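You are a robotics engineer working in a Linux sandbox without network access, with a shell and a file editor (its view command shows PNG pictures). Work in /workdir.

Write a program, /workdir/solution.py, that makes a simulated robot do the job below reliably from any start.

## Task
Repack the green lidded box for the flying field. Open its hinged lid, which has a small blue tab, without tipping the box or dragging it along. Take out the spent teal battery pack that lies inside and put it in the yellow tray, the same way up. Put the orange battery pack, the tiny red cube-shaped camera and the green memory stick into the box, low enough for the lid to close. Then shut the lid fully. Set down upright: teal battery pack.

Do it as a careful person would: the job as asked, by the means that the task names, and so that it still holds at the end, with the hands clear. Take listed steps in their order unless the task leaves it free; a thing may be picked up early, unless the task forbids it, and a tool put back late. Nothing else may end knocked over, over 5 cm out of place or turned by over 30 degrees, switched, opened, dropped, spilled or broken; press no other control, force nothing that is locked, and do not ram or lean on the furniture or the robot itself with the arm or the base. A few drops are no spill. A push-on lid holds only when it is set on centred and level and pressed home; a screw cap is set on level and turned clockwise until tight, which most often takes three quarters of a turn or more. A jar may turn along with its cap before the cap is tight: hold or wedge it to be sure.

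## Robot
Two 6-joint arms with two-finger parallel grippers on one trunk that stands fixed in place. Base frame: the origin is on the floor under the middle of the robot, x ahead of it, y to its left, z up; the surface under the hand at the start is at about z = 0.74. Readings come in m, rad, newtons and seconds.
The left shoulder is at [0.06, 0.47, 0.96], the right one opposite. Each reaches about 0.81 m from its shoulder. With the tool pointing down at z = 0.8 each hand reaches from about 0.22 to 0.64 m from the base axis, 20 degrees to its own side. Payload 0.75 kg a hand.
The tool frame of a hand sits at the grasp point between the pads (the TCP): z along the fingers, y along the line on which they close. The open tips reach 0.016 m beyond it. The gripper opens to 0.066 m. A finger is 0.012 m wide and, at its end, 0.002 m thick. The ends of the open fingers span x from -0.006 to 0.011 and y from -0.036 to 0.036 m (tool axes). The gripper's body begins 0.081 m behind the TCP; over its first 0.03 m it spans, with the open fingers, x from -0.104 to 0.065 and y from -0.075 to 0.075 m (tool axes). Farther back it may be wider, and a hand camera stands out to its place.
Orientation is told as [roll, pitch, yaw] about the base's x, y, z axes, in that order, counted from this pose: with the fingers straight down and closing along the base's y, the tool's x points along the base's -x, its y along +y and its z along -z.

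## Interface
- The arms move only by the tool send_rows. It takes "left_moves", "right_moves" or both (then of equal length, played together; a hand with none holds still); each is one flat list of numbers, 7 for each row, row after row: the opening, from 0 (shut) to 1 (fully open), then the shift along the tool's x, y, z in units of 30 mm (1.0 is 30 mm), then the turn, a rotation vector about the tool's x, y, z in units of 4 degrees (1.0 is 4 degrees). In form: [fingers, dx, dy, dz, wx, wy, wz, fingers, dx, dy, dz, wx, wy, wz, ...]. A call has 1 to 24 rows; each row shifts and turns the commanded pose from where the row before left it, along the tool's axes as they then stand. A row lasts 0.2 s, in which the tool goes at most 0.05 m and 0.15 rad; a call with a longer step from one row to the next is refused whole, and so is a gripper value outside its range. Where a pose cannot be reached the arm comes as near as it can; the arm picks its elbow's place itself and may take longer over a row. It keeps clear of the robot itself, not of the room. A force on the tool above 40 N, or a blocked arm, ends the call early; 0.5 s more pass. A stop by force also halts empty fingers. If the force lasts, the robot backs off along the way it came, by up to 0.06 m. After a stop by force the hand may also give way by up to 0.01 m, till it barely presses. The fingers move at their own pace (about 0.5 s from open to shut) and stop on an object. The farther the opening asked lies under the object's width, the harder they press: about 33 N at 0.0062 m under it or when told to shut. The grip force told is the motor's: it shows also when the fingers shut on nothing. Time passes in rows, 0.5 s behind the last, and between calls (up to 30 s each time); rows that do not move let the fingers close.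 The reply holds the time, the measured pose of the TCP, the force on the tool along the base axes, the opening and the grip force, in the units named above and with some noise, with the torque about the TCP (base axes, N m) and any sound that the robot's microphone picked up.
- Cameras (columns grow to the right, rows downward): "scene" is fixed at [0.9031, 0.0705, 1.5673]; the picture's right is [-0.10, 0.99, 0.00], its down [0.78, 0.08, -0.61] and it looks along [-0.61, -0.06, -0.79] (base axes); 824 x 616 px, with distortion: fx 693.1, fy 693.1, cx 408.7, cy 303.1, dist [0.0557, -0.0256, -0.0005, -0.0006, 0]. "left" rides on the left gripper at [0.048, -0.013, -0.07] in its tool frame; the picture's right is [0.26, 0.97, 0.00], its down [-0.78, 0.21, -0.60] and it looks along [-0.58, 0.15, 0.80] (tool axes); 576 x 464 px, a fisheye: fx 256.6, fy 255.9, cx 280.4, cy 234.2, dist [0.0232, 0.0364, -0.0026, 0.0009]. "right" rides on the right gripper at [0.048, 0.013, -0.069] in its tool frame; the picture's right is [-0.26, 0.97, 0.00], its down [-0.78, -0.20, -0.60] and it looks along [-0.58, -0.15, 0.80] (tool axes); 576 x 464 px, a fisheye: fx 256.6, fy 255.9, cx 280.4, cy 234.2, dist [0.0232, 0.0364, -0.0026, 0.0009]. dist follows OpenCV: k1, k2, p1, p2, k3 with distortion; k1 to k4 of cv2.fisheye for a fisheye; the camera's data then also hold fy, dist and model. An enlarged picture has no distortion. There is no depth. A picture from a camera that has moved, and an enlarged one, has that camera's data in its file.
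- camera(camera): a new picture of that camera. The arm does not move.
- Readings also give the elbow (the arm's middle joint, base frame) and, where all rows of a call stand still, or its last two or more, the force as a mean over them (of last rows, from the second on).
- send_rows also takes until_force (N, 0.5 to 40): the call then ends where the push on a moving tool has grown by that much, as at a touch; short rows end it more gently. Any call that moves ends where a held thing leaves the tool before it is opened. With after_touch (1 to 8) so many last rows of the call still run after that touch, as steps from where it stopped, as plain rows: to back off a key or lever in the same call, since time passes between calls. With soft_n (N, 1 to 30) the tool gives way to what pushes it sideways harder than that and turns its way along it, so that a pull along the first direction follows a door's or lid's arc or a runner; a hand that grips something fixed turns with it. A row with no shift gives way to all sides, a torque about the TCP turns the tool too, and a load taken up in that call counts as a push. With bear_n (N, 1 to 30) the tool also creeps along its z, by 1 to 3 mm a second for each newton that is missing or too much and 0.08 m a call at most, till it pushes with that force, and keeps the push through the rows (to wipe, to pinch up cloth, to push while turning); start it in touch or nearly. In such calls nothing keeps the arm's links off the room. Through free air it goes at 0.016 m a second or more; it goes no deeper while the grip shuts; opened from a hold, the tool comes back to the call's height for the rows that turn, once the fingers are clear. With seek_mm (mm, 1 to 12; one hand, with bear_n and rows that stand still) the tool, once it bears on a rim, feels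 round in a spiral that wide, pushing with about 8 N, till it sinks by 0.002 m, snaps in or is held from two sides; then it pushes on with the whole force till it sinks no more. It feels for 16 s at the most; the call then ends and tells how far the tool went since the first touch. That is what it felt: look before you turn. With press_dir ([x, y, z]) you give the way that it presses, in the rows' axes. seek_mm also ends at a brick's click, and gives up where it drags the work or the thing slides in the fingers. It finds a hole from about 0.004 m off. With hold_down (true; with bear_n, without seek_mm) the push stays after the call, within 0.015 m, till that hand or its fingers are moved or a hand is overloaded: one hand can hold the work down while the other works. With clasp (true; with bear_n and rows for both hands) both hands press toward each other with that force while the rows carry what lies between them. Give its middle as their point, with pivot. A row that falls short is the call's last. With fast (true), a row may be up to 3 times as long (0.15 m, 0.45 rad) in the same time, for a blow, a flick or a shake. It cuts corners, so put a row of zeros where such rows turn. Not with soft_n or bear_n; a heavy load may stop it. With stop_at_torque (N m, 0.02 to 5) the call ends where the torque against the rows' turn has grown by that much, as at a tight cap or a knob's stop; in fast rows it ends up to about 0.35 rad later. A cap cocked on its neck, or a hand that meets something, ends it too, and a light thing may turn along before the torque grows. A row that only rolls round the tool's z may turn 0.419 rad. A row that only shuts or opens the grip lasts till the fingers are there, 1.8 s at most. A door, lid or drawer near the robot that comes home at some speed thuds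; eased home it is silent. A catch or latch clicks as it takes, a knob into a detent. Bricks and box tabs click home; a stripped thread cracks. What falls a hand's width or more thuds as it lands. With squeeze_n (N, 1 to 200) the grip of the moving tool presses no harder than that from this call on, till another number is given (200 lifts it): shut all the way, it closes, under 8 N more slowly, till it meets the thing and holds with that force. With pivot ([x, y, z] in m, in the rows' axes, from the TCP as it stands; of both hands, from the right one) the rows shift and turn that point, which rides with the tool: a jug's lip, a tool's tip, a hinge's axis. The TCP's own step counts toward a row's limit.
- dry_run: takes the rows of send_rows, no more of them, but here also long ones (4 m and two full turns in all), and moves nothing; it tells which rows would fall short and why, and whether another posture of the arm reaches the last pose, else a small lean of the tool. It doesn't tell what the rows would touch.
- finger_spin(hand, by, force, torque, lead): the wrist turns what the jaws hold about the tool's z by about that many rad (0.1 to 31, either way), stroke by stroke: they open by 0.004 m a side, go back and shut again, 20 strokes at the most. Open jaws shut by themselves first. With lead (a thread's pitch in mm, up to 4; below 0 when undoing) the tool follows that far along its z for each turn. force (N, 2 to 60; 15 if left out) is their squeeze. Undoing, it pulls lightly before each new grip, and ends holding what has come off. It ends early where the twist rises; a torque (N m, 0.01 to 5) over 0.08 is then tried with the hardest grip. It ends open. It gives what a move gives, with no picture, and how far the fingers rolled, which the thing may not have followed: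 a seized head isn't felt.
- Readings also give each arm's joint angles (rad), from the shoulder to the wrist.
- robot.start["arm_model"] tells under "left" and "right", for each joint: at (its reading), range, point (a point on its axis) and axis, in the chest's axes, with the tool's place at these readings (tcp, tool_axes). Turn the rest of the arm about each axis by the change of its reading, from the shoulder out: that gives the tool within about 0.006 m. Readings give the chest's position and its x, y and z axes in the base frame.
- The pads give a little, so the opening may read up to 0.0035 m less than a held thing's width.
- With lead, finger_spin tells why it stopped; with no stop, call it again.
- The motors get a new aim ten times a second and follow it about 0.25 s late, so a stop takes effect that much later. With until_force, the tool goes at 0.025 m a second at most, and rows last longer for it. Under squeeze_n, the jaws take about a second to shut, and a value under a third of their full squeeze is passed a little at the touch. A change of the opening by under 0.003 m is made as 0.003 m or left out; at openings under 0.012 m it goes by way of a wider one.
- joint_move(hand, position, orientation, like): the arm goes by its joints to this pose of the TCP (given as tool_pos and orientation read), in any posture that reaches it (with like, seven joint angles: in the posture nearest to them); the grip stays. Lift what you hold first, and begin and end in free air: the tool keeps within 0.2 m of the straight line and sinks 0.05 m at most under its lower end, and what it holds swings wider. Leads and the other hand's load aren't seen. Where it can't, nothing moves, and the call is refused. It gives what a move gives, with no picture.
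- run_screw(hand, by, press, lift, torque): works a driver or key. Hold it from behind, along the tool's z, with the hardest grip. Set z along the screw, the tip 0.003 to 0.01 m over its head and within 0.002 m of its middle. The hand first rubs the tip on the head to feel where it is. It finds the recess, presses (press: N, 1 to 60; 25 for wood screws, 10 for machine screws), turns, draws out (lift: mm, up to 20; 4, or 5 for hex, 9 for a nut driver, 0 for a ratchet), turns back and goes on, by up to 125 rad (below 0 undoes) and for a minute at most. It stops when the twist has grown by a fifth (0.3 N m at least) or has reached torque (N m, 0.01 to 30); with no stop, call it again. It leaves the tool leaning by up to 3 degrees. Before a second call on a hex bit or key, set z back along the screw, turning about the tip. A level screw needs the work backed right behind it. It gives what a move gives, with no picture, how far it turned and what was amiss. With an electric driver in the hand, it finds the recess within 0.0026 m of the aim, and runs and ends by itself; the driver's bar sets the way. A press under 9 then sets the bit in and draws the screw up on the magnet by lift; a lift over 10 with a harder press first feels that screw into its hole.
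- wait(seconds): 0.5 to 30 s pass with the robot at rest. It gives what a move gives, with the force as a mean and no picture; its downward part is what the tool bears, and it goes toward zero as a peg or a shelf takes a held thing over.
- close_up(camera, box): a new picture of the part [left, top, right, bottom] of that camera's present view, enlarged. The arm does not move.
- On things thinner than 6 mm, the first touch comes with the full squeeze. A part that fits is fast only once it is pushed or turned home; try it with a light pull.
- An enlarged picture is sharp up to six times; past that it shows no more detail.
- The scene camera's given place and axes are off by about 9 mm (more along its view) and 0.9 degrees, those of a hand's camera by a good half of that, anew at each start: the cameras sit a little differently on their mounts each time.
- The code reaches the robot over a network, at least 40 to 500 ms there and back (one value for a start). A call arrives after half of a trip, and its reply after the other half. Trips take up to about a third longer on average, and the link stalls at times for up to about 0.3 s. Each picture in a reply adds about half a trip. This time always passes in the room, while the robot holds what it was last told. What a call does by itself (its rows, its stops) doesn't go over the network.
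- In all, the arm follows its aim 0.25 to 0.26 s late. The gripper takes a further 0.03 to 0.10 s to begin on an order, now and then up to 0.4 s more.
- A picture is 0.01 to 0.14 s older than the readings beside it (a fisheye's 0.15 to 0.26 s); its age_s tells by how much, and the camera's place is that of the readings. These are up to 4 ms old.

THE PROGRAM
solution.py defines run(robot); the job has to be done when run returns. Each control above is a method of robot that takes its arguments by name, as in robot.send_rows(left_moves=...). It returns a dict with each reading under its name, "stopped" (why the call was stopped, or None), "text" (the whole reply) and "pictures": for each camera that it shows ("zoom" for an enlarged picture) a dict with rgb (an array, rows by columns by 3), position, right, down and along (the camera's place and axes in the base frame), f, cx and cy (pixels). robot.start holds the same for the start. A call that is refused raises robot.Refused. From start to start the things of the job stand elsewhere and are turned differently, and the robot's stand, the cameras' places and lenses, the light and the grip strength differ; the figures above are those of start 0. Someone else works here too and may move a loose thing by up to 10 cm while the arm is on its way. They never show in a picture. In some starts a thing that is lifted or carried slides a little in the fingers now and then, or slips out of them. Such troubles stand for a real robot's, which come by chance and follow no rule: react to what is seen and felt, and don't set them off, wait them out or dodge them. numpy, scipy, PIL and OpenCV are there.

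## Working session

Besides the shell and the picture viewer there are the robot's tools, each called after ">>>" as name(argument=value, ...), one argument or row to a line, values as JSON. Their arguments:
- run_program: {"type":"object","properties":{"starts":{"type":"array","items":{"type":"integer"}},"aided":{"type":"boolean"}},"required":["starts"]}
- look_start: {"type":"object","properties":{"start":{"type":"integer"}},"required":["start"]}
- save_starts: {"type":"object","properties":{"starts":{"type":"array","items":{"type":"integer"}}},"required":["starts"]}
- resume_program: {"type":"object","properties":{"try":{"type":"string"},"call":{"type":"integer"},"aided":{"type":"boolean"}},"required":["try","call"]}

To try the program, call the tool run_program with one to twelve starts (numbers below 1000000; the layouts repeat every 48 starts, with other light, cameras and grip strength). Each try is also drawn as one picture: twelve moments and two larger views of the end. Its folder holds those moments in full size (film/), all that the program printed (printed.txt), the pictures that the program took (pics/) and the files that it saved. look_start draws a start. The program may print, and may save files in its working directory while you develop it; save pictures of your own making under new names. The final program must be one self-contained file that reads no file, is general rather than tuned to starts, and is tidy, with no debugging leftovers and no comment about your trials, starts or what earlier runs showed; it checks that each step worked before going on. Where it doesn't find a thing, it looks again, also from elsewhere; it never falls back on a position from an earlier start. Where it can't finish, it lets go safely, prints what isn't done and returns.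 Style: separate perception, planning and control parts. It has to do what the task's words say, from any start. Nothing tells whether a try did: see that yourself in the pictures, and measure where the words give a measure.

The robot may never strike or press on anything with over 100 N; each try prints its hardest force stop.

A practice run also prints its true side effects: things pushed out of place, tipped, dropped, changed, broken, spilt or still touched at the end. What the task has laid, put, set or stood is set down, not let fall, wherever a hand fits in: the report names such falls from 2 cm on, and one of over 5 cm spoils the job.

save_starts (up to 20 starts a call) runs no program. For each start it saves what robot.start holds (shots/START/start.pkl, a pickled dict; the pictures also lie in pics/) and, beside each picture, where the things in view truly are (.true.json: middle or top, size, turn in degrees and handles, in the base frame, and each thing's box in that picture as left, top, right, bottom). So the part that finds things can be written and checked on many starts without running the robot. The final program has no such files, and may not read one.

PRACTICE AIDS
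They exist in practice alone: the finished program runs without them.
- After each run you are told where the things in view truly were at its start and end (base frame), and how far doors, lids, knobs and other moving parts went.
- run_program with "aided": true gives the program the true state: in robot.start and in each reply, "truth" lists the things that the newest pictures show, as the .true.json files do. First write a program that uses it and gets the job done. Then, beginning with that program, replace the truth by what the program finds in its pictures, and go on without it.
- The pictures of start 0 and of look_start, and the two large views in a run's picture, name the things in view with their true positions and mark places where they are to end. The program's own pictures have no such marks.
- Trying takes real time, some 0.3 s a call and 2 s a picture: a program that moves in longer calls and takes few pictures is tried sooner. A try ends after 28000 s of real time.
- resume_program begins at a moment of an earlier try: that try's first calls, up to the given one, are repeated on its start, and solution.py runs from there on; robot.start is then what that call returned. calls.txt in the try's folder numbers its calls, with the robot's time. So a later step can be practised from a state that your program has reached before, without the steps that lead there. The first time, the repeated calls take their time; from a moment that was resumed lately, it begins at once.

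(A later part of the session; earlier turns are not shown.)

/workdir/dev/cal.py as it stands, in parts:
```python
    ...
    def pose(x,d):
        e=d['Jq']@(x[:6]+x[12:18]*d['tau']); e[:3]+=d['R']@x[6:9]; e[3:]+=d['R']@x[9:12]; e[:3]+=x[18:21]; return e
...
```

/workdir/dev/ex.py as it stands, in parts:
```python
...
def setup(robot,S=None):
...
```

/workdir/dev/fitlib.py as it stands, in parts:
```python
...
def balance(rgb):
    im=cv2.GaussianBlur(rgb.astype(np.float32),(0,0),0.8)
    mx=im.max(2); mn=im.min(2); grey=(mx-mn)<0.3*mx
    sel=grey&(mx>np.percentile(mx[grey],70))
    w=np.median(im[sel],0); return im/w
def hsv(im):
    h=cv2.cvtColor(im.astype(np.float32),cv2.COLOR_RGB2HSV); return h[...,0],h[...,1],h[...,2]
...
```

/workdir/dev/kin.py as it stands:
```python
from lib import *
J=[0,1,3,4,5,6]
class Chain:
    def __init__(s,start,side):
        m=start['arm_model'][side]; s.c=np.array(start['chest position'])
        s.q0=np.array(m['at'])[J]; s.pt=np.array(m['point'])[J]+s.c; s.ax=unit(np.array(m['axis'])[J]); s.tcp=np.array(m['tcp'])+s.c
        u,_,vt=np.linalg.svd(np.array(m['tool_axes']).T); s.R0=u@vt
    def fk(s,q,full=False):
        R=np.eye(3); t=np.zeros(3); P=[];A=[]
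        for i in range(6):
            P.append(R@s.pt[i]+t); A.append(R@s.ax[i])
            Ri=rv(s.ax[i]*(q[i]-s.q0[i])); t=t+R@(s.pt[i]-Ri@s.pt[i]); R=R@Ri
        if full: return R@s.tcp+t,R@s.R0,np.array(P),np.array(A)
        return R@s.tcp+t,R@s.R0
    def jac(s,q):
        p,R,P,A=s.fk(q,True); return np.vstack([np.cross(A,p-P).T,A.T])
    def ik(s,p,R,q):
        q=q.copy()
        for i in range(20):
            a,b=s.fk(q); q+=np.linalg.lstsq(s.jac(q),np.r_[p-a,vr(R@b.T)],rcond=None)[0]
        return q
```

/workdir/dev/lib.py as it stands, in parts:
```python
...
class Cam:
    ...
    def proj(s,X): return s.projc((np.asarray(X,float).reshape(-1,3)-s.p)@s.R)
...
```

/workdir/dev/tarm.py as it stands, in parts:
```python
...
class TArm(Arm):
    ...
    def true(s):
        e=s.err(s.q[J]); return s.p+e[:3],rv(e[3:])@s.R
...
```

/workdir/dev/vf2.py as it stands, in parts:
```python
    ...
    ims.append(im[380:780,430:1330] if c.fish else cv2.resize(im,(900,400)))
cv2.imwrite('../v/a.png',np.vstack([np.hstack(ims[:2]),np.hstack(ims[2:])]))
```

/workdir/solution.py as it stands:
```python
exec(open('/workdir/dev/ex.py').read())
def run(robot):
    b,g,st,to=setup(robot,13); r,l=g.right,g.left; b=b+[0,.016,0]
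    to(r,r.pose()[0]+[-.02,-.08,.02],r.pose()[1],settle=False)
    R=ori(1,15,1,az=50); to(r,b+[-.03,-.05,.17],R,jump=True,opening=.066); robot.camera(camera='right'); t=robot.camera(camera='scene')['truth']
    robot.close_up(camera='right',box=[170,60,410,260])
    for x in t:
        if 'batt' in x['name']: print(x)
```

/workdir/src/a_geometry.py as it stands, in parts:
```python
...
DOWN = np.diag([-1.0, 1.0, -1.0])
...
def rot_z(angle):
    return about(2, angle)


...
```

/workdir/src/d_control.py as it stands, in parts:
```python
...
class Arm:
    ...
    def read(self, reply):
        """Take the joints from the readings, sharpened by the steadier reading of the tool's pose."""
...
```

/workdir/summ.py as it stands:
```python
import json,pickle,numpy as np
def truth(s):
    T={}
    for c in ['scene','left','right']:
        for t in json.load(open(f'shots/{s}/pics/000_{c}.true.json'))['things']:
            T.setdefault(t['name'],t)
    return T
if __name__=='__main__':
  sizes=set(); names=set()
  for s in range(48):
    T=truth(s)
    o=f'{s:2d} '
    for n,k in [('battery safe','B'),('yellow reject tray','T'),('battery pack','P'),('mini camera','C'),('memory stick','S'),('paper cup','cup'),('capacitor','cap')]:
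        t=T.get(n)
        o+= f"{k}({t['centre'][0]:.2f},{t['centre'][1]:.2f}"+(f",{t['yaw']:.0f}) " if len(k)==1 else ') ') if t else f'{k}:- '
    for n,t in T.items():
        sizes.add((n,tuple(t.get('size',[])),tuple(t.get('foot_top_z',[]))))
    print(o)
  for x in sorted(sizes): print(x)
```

>>> resume_program(
  try="025_start13",
  call=88,
  aided=true,
)

```text
start 13: the program crashed; ended at 161 s after 1 calls; force stops 0; side effects: none; picture: runs/026_start13/film.png
truly, at the start (base frame, m): battery safe lid middle [0.51, -0.049, 0.813], turned to -0.0 degrees (shut 0.0, open 115.0); yellow reject tray middle [0.463, -0.291, 0.75], turned 93.0 degrees; battery pack middle [0.319, -0.105, 0.759], turned -105.0 degrees; battery safe middle [0.51, -0.048, 0.775], turned 0.0 degrees; mini camera middle [0.34, 0.08, 0.749], turned -8.0 degrees; memory stick middle [0.345, -0.017, 0.744], turned -24.0 degrees; capacitor middle [0.329, 0.232, 0.751], turned 45.0 degrees; paper cup middle [0.451, 0.295, 0.786], turned 133.0 degrees; capacitor middle [0.387, 0.353, 0.751], turned 96.0 degrees
truly, at the end (base frame, m): battery safe lid middle [0.51, 0.07, 0.89], turned to 103.4 degrees (shut 0.0, open 115.0); battery pack middle [0.511, -0.033, 0.766], turned 1.0 degrees; yellow reject tray middle [0.463, -0.291, 0.75], turned 93.0 degrees; battery pack middle [0.319, -0.105, 0.759], turned -105.0 degrees; battery safe middle [0.511, -0.032, 0.775], turned 1.0 degrees; mini camera middle [0.34, 0.08, 0.749], turned -8.0 degrees; memory stick middle [0.345, -0.017, 0.744], turned -24.0 degrees; paper cup middle [0.451, 0.295, 0.786], turned 133.0 degrees; capacitor middle [0.329, 0.232, 0.751], turned 45.0 degrees; half-built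 quadcopter middle [0.613, 0.384, 0.758], turned 63.0 degrees; wire reel middle [0.718, 0.131, 0.753], turned -49.0 degrees; speed controller middle [0.494, 0.518, 0.743], turned 31.0 degrees; power lead middle [0.39, 0.562, 0.744], turned -82.0 degrees
truly, parts that move: battery safe lid turns from 0 (shut) to 115 (open) degrees: -0 at the start, -0 to 103.4 on the way, 103.4 at the end
Traceback (most recent call last):
  File "solution.py", line 5, in run
    R=ori(1,15,1,az=50); to(r,b+[-.03,-.05,.17],R,jump=True,opening=.066); robot.camera(camera='right'); t=robot.camera(camera='scene')['truth']
                         ~~^^^^^^^^^^^^^^^^^^^^^^^^^^^^^^^^^^^^^^^^^^^^^^
  File "<string>", line 18, in to
AssertionError: ('unreachable', 'right')
```

```bash
cd /workdir; sed -i 's/R=ori(1,15,1,az=50)/R=ori(1,15,-1,az=50)/' solution.py
```

```text
(no output)
```

>>> resume_program(
  try="025_start13",
  call=88,
  aided=true,
)

```text
start 13: the program ran to its end; ended at 171 s after 8 calls; force stops 0; side effects: none; picture: runs/027_start13/film.png
truly, at the start (base frame, m): battery safe lid middle [0.51, -0.049, 0.813], turned to -0.0 degrees (shut 0.0, open 115.0); yellow reject tray middle [0.463, -0.291, 0.75], turned 93.0 degrees; battery pack middle [0.319, -0.105, 0.759], turned -105.0 degrees; battery safe middle [0.51, -0.048, 0.775], turned 0.0 degrees; mini camera middle [0.34, 0.08, 0.749], turned -8.0 degrees; memory stick middle [0.345, -0.017, 0.744], turned -24.0 degrees; capacitor middle [0.329, 0.232, 0.751], turned 45.0 degrees; paper cup middle [0.451, 0.295, 0.786], turned 133.0 degrees; capacitor middle [0.387, 0.353, 0.751], turned 96.0 degrees
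truly, at the end (base frame, m): battery safe lid middle [0.51, 0.07, 0.89], turned to 103.4 degrees (shut 0.0, open 115.0); battery pack middle [0.511, -0.033, 0.766], turned 1.0 degrees; yellow reject tray middle [0.463, -0.291, 0.75], turned 93.0 degrees; battery pack middle [0.319, -0.105, 0.759], turned -105.0 degrees; battery safe middle [0.511, -0.032, 0.775], turned 1.0 degrees; mini camera middle [0.34, 0.08, 0.749], turned -8.0 degrees; memory stick middle [0.345, -0.017, 0.744], turned -24.0 degrees; paper cup middle [0.451, 0.295, 0.786], turned 133.0 degrees; capacitor middle [0.329, 0.232, 0.751], turned 45.0 degrees; wire reel middle [0.718, 0.131, 0.753], turned -49.0 degrees; half-built quadcopter middle [0.613, 0.384, 0.758], turned 63.0 degrees
truly, parts that move: battery safe lid turns from 0 (shut) to 115 (open) degrees: -0 at the start, -0 to 103.4 on the way, 103.4 at the end
{'name': 'battery safe lid', 'centre': [0.51, 0.07, 0.89], 'handles': [[0.51, 0.091, 0.974]], 'moves': 'turns', 'axis': [-1.0, -0.01, 0.0], 'pivot': [0.51, 0.049, 0.811], 'now': 103.4, 'shut_open': [0.0, 115.0]}
{'name': 'battery pack', 'centre': [0.511, -0.033, 0.766], 'size': [0.074, 0.035, 0.044], 'yaw': 1.0, 'tilt': 0, 'foot_top_z': [0.744, 0.788]}
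{'name': 'battery pack', 'centre': [0.319, -0.105, 0.759], 'size': [0.074, 0.035, 0.038], 'yaw': -105.0, 'tilt': 0, 'foot_top_z': [0.74, 0.778]}
{'name': 'battery safe', 'centre': [0.511, -0.032, 0.775], 'size': [0.24, 0.16, 0.07], 'yaw': 1.0, 'tilt': 0, 'foot_top_z': [0.74, 0.81]}
```

```bash
cd /workdir; cat > dev/mp.py <<'E'
import cv2,numpy as np,glob,sys
# montage of a run's own pictures: mp.py RUN [first last] 
f=[x for x in sorted(glob.glob(f'/workdir/runs/{sys.argv[1]}*/pics/*.png')) if '/000_' not in x]
if len(sys.argv)>2: f=[x for x in f if any(a in x.split('/')[-1] for a in sys.argv[2:])]
im=[cv2.imread(x) for x in f]; print([x.split('/')[-1] for x in f]); H=464 if len(im)<=3 else 330
im=[cv2.resize(i,(int(i.shape[1]*H/i.shape[0]),H),interpolation=cv2.INTER_AREA) for i in im]
n=3 if len(im)<=6 else 4; rows=[np.hstack(im[i:i+n]) for i in range(0,len(im),n)]; W=max(r.shape[1] for r in rows)
cv2.imwrite('/workdir/v/a.png',np.clip(np.vstack([np.pad(r,((0,0),(0,W-r.shape[1]),(0,0))) for r in rows])*1.3,0,255).astype('uint8'))
E
python dev/mp.py 027
```

```text
['120_right.png', '121_scene.png', '122_zoom.png']
```

View /workdir/v/a.png

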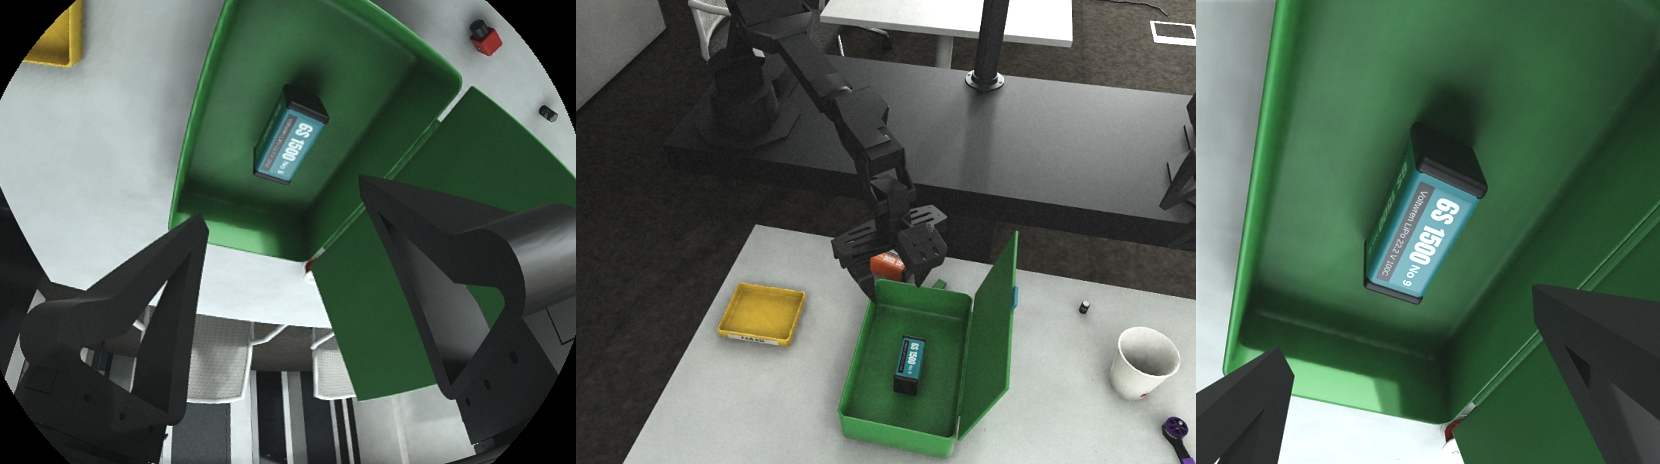

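```bash
cd /workdir; cat dev/fitlib.py; cat dev/fing.py; cat dev/geo.py | head -50
```

```text
from lib import *
from scipy.spatial import ConvexHull
from scipy.optimize import least_squares
from scipy import ndimage as ndi
class Convex:
    def __init__(s,V):
        s.V=np.asarray(V,float); h=ConvexHull(s.V); s.eq=h.equations; s.c=s.V.mean(0)
        E=[]
        for f,(tri,nb) in enumerate(zip(h.simplices,h.neighbors)):
            for k in range(3):
                g=nb[k]
                if g>f and s.eq[f,:3]@s.eq[g,:3]<1-1e-9: E.append((tri[(k+1)%3],tri[(k+2)%3],f,g))
        s.E=np.array(E)
    def sil(s,o):
        fr=s.eq[:,:3]@o+s.eq[:,3]>0; e=s.E[fr[s.E[:,2]]!=fr[s.E[:,3]]]
        return s.V[e[:,0]],s.V[e[:,1]]
    def dist(s,o,rays):
        a,b=s.sil(o); n=unit(np.cross(a-o,b-o)); n*=-np.sign(n@(s.c-o))[:,None]
        return (rays@n.T).max(1)
def block(lo,hi): return np.array([[x,y,z] for x in(lo[0],hi[0]) for y in(lo[1],hi[1]) for z in(lo[2],hi[2])])
def rrect(a,b,r,z,n=4):
    t=np.linspace(0,np.pi/2,n)
    return np.array([[sx*(a-r+r*np.cos(u)),sy*(b-r+r*np.sin(u)),z] for sx in(-1,1) for sy in(-1,1) for u in t])
def balance(rgb):
    im=cv2.GaussianBlur(rgb.astype(np.float32),(0,0),0.8)
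    mx=im.max(2); mn=im.min(2); grey=(mx-mn)<0.3*mx
    sel=grey&(mx>np.percentile(mx[grey],70))
    w=np.median(im[sel],0); return im/w
def hsv(im):
    h=cv2.cvtColor(im.astype(np.float32),cv2.COLOR_RGB2HSV); return h[...,0],h[...,1],h[...,2]
def green(im):
    H,S,V=hsv(im); return (H>95)&(H<160)&(S>0.2)&(S*V>0.04)
def edge_points(im,mask,step=2):
    cs,_=cv2.findContours(mask.astype(np.uint8),cv2.RETR_EXTERNAL,cv2.CHAIN_APPROX_NONE)
    P=np.vstack([c[::step,0] for c in cs]).astype(float)
    sm=cv2.GaussianBlur(mask.astype(np.float32),(0,0),2.0)
    gy,gx=np.gradient(sm); i=P.astype(int); N=-np.c_[gx[i[:,1],i[:,0]],gy[i[:,1],i[:,0]]]; N/=np.linalg.norm(N,axis=1,keepdims=True)+1e-9
    ts=np.arange(-3,4.01,0.5); X=P[:,None]+N[:,None]*ts[None,:,None]
    prof=cv2.remap(im.astype(np.float32),X[...,0].astype(np.float32),X[...,1].astype(np.float32),cv2.INTER_LINEAR)
    cin=prof[:,:2].mean(1); cout=prof[:,-2:].mean(1); d=cout-cin
    u=np.clip(((prof-cin[:,None])*d[:,None]).sum(2)/((d*d).sum(1)[:,None]+1e-9),0,1)
    t=ts[0]-0.25+0.5*(1-u).sum(1)
    return P+N*t[:,None],cout
from fitlib import *
np.set_printoptions(suppress=True,linewidth=200)
def fingers(g,w):
    xa,xb,th,yi,sa,sb,so,si=g; L=0.04; out=[]
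    for s in(-1,1):
        V=[[x,s*(w/2+y),0.016] for x in(xa,xb) for y in(yi,yi+th)]+[[x,s*(w/2+y),0.016-L] for x in(xa+sa*L,xb-sb*L) for y in(yi+si*L,yi+th+so*L)]
        out.append(Convex(V))
    return out
g0=np.array([0.009,-0.0015,0.0015,0.0,0.21,0.30,0.48,0.06])
def getdata(pic,r,side):
    c=Cam(pic); p=np.array(r[side+'_tool_pos']); R=rpy2R(r[side+'_orientation']); w=r[side+'_width']
    o=R.T@(c.p-p); Rc=R.T@c.R
    im=balance(c.rgb); v=im.max(2)
    tips=c.projc((np.array([[0.003,s*w/2,0.016] for s in(-1,1)])-o)@Rc); rad=c.f[0]*0.15
    Ps=[]
    for t,s in zip(tips,(-1,1)):
        seed=c.projc((np.array([[0.005,s*(w/2+0.004),0.0]])-o)@Rc)[0]
        m=v<0.42; yy,xx=np.mgrid[:v.shape[0],:v.shape[1]]; m&=np.hypot(xx-t[0],yy-t[1])<rad*1.7
        lab,n=ndi.label(m)
        if n==0: return None
        m=lab==1+np.argmax(np.bincount(lab.ravel())[1:])
        P,co=edge_points(im,m,step=max(1,int(c.f[0]/256))); ok=(co.min(1)>0.55)&(np.linalg.norm(P-t,axis=1)<rad*1.3)
        if ok.sum()<60 or ok.sum()<0.9*(np.linalg.norm(P-t,axis=1)<rad*1.3).sum(): continue
        Ps.append(P[ok])
    if not Ps: return None
    return dict(o=o,rays=c.rays(np.vstack(Ps))@Rc.T,w=w,n=len(Ps))
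def res(x,G,g,cache={}):
    out=[]
    for d in G:
        k=(g.tobytes(),round(d['w'],4))
        if k not in cache: cache[k]=fingers(g,d['w'])
        out.append(np.min([m.dist(d['o']+x[:3],d['rays']@rv(x[3:]).T) for m in cache[k]],0)*256/np.sqrt(len(G)))
    return np.concatenate(out)
sg=np.r_[[.003]*3,[.005]*3]
def fit(G,g,x=None):
    scs=[10,10,6,4,3,2,1,1,1] if x is None else [1,1,1]
    x=np.zeros(6) if x is None else x
    for sc in scs:
        r=res(x,G,g); w=1/(1+(r*np.sqrt(len(G))/sc)**2)/sc; Jx=np.array([(res(x+np.eye(6)[i]*1e-5,G,g)-r)/1e-5 for i in range(6)]).T
        x=x-np.linalg.solve(Jx.T@(w[:,None]*Jx)+np.diag(1/sg**2),Jx.T@(w*r)+x/sg**2)
    return x
if __name__=='__main__':
  groups={}
  for s in range(48):
    st=pickle.load(open(f'../shots/{s}/start.pkl','rb'))
    for side in('left','right'):
        d=getdata(st['pictures'][side],st,side)
        if d: groups.setdefault((s,side),[]).append(d)
  for s,f in [(0,'005_start0'),(6,'005_start6'),(13,'005_start13'),(40,'008_start40')]:
    for e in pickle.load(open(f'../runs/{f}/log.pkl','rb'))['log']:
        if e['tag'] in('face','side','z0','full0','z0.3','full0.3'): continue
        d=getdata(e['pic'],e['r'],e['side'])
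        if d: groups.setdefault((s,e['side']),[]).append(d)
  print(len(groups),sum(1 for G in groups.values() if sum(d['n'] for d in G)>1))
  g=g0.copy(); X={k:fit(G,g) for k,G in groups.items()}
  groups={k:G for k,G in groups.items() if np.median(abs(res(X[k],G,g)))*np.sqrt(len(G))<1.0}; X={k:X[k] for k in groups}; print(len(X))
  for it in range(8):
    n=len(g); A=np.zeros((n,n));B=np.zeros(n)
    for k,G in groups.items():
        x=X[k]=fit(G,g,X[k]); r=res(x,G,g); w=1/(1+r**2*len(G))
        Jg=np.array([(res(x,G,g+np.eye(n)[i]*1e-5)-r)/1e-5 for i in range(n)]).T; Jx=np.array([(res(x+np.eye(6)[i]*1e-5,G,g)-r)/1e-5 for i in range(6)]).T
        H=Jx.T@(w[:,None]*Jx)+np.diag(1/sg**2); C=Jg.T@(w[:,None]*Jx)
        A+=Jg.T@(w[:,None]*Jg)-C@np.linalg.solve(H,C.T); B+=Jg.T@(w*r)-C@np.linalg.solve(H,Jx.T@(w*r)+x/sg**2)
    P=np.diag([1e6]*4+[1e2]*4); g=g-np.linalg.solve(A+P,B+P@(g-g0))
  print(np.round(g*1000,2))
  XX=np.array(list(X.values())); print(XX.mean(0)*1000,XX.std(0)*1000)
  for k,G in groups.items():
    if k[0] in(0,6,13,40): print(k,len(G),np.round(X[k][:3]*1000,1),np.round(np.degrees(X[k][3:]),2),np.round(np.median(abs(res(X[k],G,g)))*np.sqrt(len(G)),2))
from fitlib import *
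import sys
def model(g):
    a,b,r,ta,la,lf,lb,z0,z1=g
    return [Convex(np.vstack([rrect(a-ta,b-ta,r,0),rrect(a,b,r,0.07)])),Convex(block([-la,-lf,z0],[la,lb,z1]))]
g0=np.array([.12,.08,.008,0.0001,.121,.082,.081,.071,.075])
data=[]
for s in [0,6,13]:
    L=pickle.load(open(f'../runs/005_start{s}/log.pkl','rb')); T={t['name']:t for t in L['start']['truth']}; b=np.array(T['battery safe']['centre']); b[2]=0.74
    for k,e in enumerate(L['log']):
        c=Cam(e['pic']); im=balance(c.rgb); m=green(im); lab,n=ndi.label(m); m=lab==1+np.argmax(np.bincount(lab.ravel())[1:])
        P,co=edge_points(im,m); ok=(co.min(1)>0.3)&(co.max(1)-co.min(1)<0.1); P=P[ok]
        data.append(dict(s=s,k=k,c=c,b=b,rays=c.rays(P)@c.R.T,P=P,e=e,tcp=np.array(e['r'][e['side']+'_tool_pos'])))
def res(x,d,M):
    R=rv(x[3:]); o=d['tcp']+x[:3]+R@(d['c'].p-d['tcp'])-d['b']; r=d['rays']@R.T
    return np.min([m.dist(o,r) for m in M],0)*256
def fit(d,M,x0):
    x=x0
    for sc in ([8,3,1,.5] if not x0.any() else [.5]):
        x=least_squares(lambda x:np.r_[res(x,d,M)/2,x[:3]/0.03,x[3:]/0.2],x,loss='cauchy',f_scale=sc/2,x_scale=[.01]*3+[.05]*3).x
    return x
M=model(g0)
for d in data: d['x']=fit(d,M,np.zeros(6))
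g=g0.copy()
for it in range(6):
    A=np.zeros((9,9));B=np.zeros(9); M=model(g); Ms=[model(g+np.eye(9)[i]*1e-4) for i in range(9)]
    for d in data:
        d['x']=fit(d,M,d['x']); r=res(d['x'],d,M); w=1/(1+(r/.5)**2)
        Jg=np.array([(res(d['x'],d,m)-r)/1e-4 for m in Ms]).T; Jx=np.array([(res(d['x']+np.eye(6)[i]*1e-5,d,M)-r)/1e-5 for i in range(6)]).T
        H=Jx.T@(w[:,None]*Jx)+np.diag([1/.03**2]*3+[25]*3); C=Jg.T@(w[:,None]*Jx)
        A+=Jg.T@(w[:,None]*Jg)-C@np.linalg.solve(H,C.T); B+=Jg.T@(w*r)-C@np.linalg.solve(H,Jx.T@(w*r))
    P=np.diag([1e10,1e10,1e4,1e4,1e4,1e4,1e4,1e4,1e4]); g-=np.linalg.solve(A+P,B+P@(g-g0)); print(np.round(g*1000,1))
for d in data:
    r=res(d['x'],d,M); R=rpy2R(d['e']['r'][d['e']['side']+'_orientation'])
    print(d['s'],d['k'],d['e']['side'][0],'dp',np.round(d['x'][:3]*1000,1),'rot',np.round(np.degrees(d['x'][3:]),1),'tool',np.round(R.T@d['x'][:3]*1000,1),np.round(np.degrees(R.T@d['x'][3:]),1),len(r),np.round(np.median(abs(r)),2))
pickle.dump([(d['s'],d['k'],d['x']) for d in data],open('x005.pkl','wb'))
```

```bash
cd /workdir; python - <<'E'
import numpy as np,pickle,json
from summ import truth
def allthings(s):
    T=[]
    for c in ['scene','left','right']:
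        for t in json.load(open(f'shots/{s}/pics/000_{c}.true.json'))['things']:
            if not any(t['name']==u['name'] and t['centre']==u['centre'] for u in T): T.append(t)
    return T
sz={}
for nm in ['mini camera','memory stick','battery pack','yellow reject tray','battery safe']:
    out=[]
    for s in range(48):
        T=allthings(s); me=[t for t in T if t['name']==nm]
        for t in T: sz[t['name']]=t.get('size')
        if not me: continue
        d=[(np.linalg.norm(np.subtract(t['centre'],me[0]['centre'])[:2]),t['name']) for t in T if t['name'] not in('mini camera','memory stick','battery pack','yellow reject tray','battery safe','battery safe lid')]
        if d: out.append((round(min(d)[0]*100),min(d)[1][:5],s))
    print(nm,sorted(out)[:12])
print(sz)
st=pickle.load(open('shots/0/start.pkl','rb')); print({k:(v if k!='rgb' else v.shape) for k,v in st['pictures']['left'].items()})
E
```

```text
mini camera [(4, 'capac', 30), (5, 'capac', 22), (5, 'capac', 36), (5, 'capac', 39), (6, 'capac', 2), (8, 'capac', 10), (8, 'capac', 18), (8, 'capac', 26), (10, 'capac', 7), (11, 'capac', 21), (11, 'capac', 23), (11, 'capac', 41)]
memory stick [(7, 'capac', 1), (7, 'capac', 9), (9, 'capac', 30), (10, 'capac', 39), (13, 'capac', 18), (13, 'capac', 22), (15, 'capac', 36), (16, 'capac', 2), (16, 'capac', 35), (17, 'capac', 0), (17, 'capac', 4), (17, 'capac', 12)]
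battery pack [(23, 'capac', 39), (24, 'capac', 22), (24, 'capac', 46), (25, 'capac', 2), (26, 'capac', 30), (27, 'capac', 45), (28, 'capac', 31), (29, 'capac', 0), (30, 'capac', 9), (30, 'capac', 27), (31, 'capac', 1), (31, 'capac', 28)]
yellow reject tray [(42, 'capac', 39), (46, 'capac', 29), (48, 'capac', 9), (48, 'capac', 12), (48, 'capac', 22), (50, 'capac', 14), (50, 'capac', 18), (50, 'capac', 30), (50, 'capac', 36), (51, 'capac', 0), (51, 'capac', 2), (51, 'capac', 45)]
battery safe [(27, 'capac', 36), (27, 'paper', 39), (28, 'capac', 22), (29, 'capac', 2), (30, 'capac', 1), (30, 'capac', 18), (30, 'capac', 30), (31, 'capac', 9), (33, 'capac', 13), (33, 'capac', 45), (34, 'capac', 29), (35, 'capac', 12)]
{'battery safe lid': None, 'yellow reject tray': [0.12, 0.1, 0.02], 'battery pack': [0.074, 0.035, 0.038], 'battery safe': [0.24, 0.16, 0.07], 'mini camera': [0.019, 0.03, 0.019], 'memory stick': [0.049, 0.017, 0.008], 'capacitor': [0.013, 0.013, 0.022], 'paper cup': [0.078, 0.074, 0.092], 'power lead': [0.102, 0.016, 0.008], 'speed controller': [0.046, 0.046, 0.006]}
{'position': array([0.262 , 0.1627, 1.1747]), 'right': array([-0.257 ,  0.9663,  0.011 ]), 'down': array([0.78  , 0.2006, 0.5927]), 'along': array([ 0.5705,  0.1609, -0.8054]), 'f': 256.6, 'cx': 280.4, 'cy': 234.2, 'fy': 255.9, 'dist': array([ 0.0232,  0.0364, -0.0026,  0.0009]), 'model': 'fisheye', 'age_s': 0.216, 'rgb': (464, 576, 3)}
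```

```bash
cd /workdir; cat > dev/tru.py <<'E'
import numpy as np,pickle,json
def allthings(s):
    T=[]
    for c in ['scene','left','right']:
        for t in json.load(open(f'/workdir/shots/{s}/pics/000_{c}.true.json'))['things']:
            if not any(t['name']==u['name'] and t['centre']==u['centre'] for u in T): T.append(t)
    return T
def start(s): return pickle.load(open(f'/workdir/shots/{s}/start.pkl','rb'))
E
cd dev; python - <<'E'
from tru import *
from collections import Counter
out=[];C=[];n=Counter()
for s in range(48):
    T=allthings(s); D={t['name']:t for t in T}
    for t in T:
        if t['name'] not in('mini camera','memory stick','battery pack','yellow reject tray','battery safe','battery safe lid'): C.append((t['name'],*t['centre']))
    if 'paper cup' in D and 'mini camera' in D: out.append((round(100*np.linalg.norm(np.subtract(D['paper cup']['centre'],D['mini camera']['centre'])[:2])),s))
print(sorted(out)[:16])
for nm in set(c[0] for c in C):
    a=np.array([c[1:] for c in C if c[0]==nm]); print(nm,len(a),a.min(0),a.max(0))
import cv2
ims=[]
for s in (30,22,39,18,36,1):
    ims.append(cv2.resize(start(s)['pictures']['scene']['rgb'],(549,410),interpolation=cv2.INTER_AREA)[...,::-1])
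cv2.imwrite('../v/a.png',np.vstack([np.hstack(ims[:3]),np.hstack(ims[3:])]))
E
```

```text
[(11, 18), (13, 23), (14, 22), (14, 24), (16, 7), (17, 10), (18, 30), (19, 2), (19, 36), (19, 39), (19, 41), (21, 9), (21, 26), (21, 28), (21, 29), (21, 42)]
speed controller 1 [0.444 0.568 0.743] [0.444 0.568 0.743]
paper cup 43 [0.351 0.295 0.786] [0.451 0.395 0.786]
power lead 3 [0.339 0.562 0.744] [0.584 0.65  0.744]
capacitor 60 [0.229 0.232 0.751] [0.387 0.453 0.751]
```

View /workdir/v/a.png

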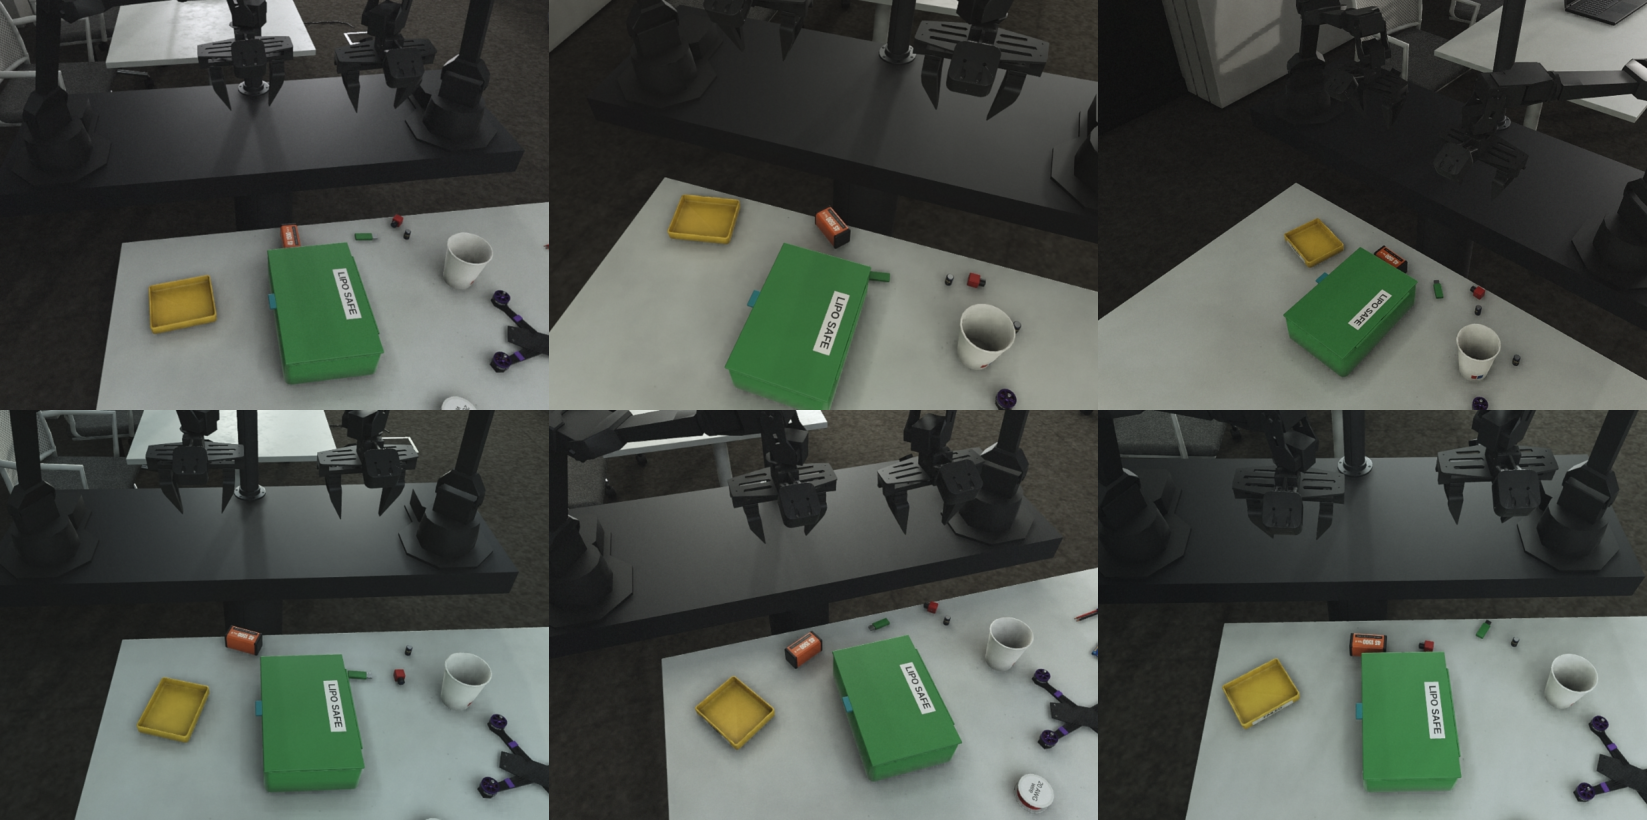

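```bash
cd /workdir/dev; grep -n "sig\|prior\|sg" cal.py | head -8; python - <<'E'
from fitlib import *
import glob
np.set_printoptions(precision=1,suppress=True)
for s in (0,6,13):
    L=pickle.load(open(f'../runs/005_start{s}/log.pkl','rb'))
    for side in('right','left'):
        out=[]
        for pic in [L['start']['pictures'][side]]+[e['pic'] for e in L['log'] if e['side']==side][:7]:
            im=cv2.GaussianBlur(pic['rgb'].astype(np.float32),(0,0),.8); mx=im.max(2); mn=im.min(2); grey=(mx-mn)<0.3*mx; sel=grey&(mx>np.percentile(mx[grey],70)); out.append(tuple(np.median(im[sel],0).round().astype(int).tolist()))
        print(s,side,*out)
z=cv2.imread('../runs/027_start13/pics/122_zoom.png')[...,::-1]; print(z.shape); im=balance(z); H,S,V=hsv(im); k=z.shape[0]/464
for nm,(x,y) in dict(teal=(250,180),band=(205,240),side=(196,215),floor=(300,130),cap=(250,150),teal2=(228,283)).items(): print(nm,H[int(y*k),int(x*k)],S[int(y*k),int(x*k)],V[int(y*k),int(x*k)])
E
cd ..; cat > solution.py <<'E'
exec(open('/workdir/dev/ex.py').read())
def run(robot):
    b,g,st,to=setup(robot); r,l=g.right,g.left; T={t['name']:t for t in robot.start['truth']}; log=[]
    for n in ('battery pack','memory stick','mini camera'):
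        c=np.array(T[n]['centre']); a=r if n!='mini camera' else l
        R=rot_z(np.arctan2(*(c-a.kin.shoulder)[1::-1]))@DOWN
        to(a,c+[0,0,.10],R,jump=True); p=robot.camera(camera=a.side)['pictures'][a.side]
        from lib import Cam
        P,Rt=a.pose(); P0,R0=a.kin.pose(a.q); u=Cam(p).proj(P0+R0@Rt.T@(c-P))[0]; h=55 if n=='battery pack' else 40
        robot.close_up(camera=a.side,box=[int(u[0]-h*1.24),int(u[1]-h),int(u[0]+h*1.24),int(u[1]+h)])
        if n=='memory stick': to(r,[.35,-.3,1.0],DOWN,jump=True)
E
sed -i '1i import sys; sys.path.insert(0,"/workdir/dev")' solution.py
```

```text
18:        data.append(dict(k=k,c=c,rays=c.rays(P)@c.R.T,p=p,R=R,Jq=ch.jac(q),tau=tau,sg=np.sign(q-ch.ik(e['pc'],e['Rc'],q))))
24:    sg=np.r_[[.04]*6,[.004]*3,[.01]*3,[.01]*6,[.003]*3]
25:    x=least_squares(lambda x:np.r_[np.concatenate([(pose(x,d)-X[s,d['k']])/np.r_[[.003]*3,[.01]*3] for d in data]),x/sg],np.zeros(21),loss='cauchy',x_scale=sg).x
27:        x=least_squares(lambda x:np.r_[np.concatenate([res(pose(x,d),d) for d in data])/2,x/sg],x,loss='cauchy',f_scale=sc/2,x_scale=sg).x
0 right (181, 181, 176) (183, 184, 180) (160, 161, 156) (149, 151, 146) (164, 165, 160) (163, 164, 160) (180, 182, 178) (184, 186, 182)
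0 left (177, 175, 166) (178, 176, 167) (176, 175, 167) (175, 173, 163) (163, 162, 154) (181, 180, 172) (188, 189, 182) (178, 176, 168)
6 right (207, 205, 196) (205, 203, 194) (172, 170, 162) (196, 194, 185) (177, 179, 164) (216, 213, 205) (194, 192, 185) (193, 191, 183)
6 left (182, 180, 169) (185, 183, 171) (173, 171, 160) (157, 155, 144) (185, 183, 171) (184, 182, 171) (179, 177, 165) (185, 183, 172)
13 right (192, 202, 202) (182, 190, 190) (172, 181, 181) (178, 188, 187) (180, 190, 189) (185, 195, 196) (170, 179, 179) (194, 204, 205)
13 left (170, 170, 164) (170, 170, 164) (154, 156, 149) (154, 156, 149) (169, 171, 164) (166, 168, 161) (158, 159, 153) (157, 159, 153)
(576, 576, 3)
teal 211.60654 0.040487852 0.30790755
band 230.34029 0.031972528 0.5451128
side 151.14012 0.51769495 0.286921
floor 127.353195 0.4083042 0.36321455
cap 129.53404 0.1530753 0.13252349
teal2 189.88358 0.30013558 0.79287905
```

>>> run_program(
  starts=[13],
  aided=true,
)

```text
start 13: the program ran to its end; ended at 25 s after 22 calls; force stops 0; side effects: none; picture: runs/028_start13/film.png
truly, at the start (base frame, m): battery safe lid middle [0.51, -0.049, 0.813], turned to -0.0 degrees (shut 0.0, open 115.0); yellow reject tray middle [0.463, -0.291, 0.75], turned 93.0 degrees; battery pack middle [0.319, -0.105, 0.759], turned -105.0 degrees; battery safe middle [0.51, -0.048, 0.775], turned 0.0 degrees; mini camera middle [0.34, 0.08, 0.749], turned -8.0 degrees; memory stick middle [0.345, -0.017, 0.744], turned -24.0 degrees; capacitor middle [0.329, 0.232, 0.751], turned 45.0 degrees; paper cup middle [0.451, 0.295, 0.786], turned 133.0 degrees; capacitor middle [0.387, 0.353, 0.751], turned 96.0 degrees
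truly, at the end (base frame, m): battery safe lid middle [0.51, -0.049, 0.813], turned to -0.0 degrees (shut 0.0, open 115.0); yellow reject tray middle [0.463, -0.291, 0.75], turned 93.0 degrees; battery pack middle [0.319, -0.105, 0.759], turned -105.0 degrees; battery safe middle [0.51, -0.048, 0.775], turned 0.0 degrees; mini camera middle [0.34, 0.08, 0.749], turned -8.0 degrees; memory stick middle [0.345, -0.017, 0.744], turned -24.0 degrees; capacitor middle [0.329, 0.232, 0.751], turned 45.0 degrees; paper cup middle [0.451, 0.295, 0.786], turned 133.0 degrees; half-built quadcopter middle [0.613, 0.384, 0.758], turned 63.0 degrees
truly, parts that move: battery safe lid turns from 0 (shut) to 115 (open) degrees: -0 at the start, -0 to -0 on the way, -0 at the end
```

```bash
cd /workdir; python dev/mp.py 028
```

```text
['007_right.png', '008_zoom.png', '014_right.png', '015_zoom.png', '025_left.png', '026_zoom.png']
```

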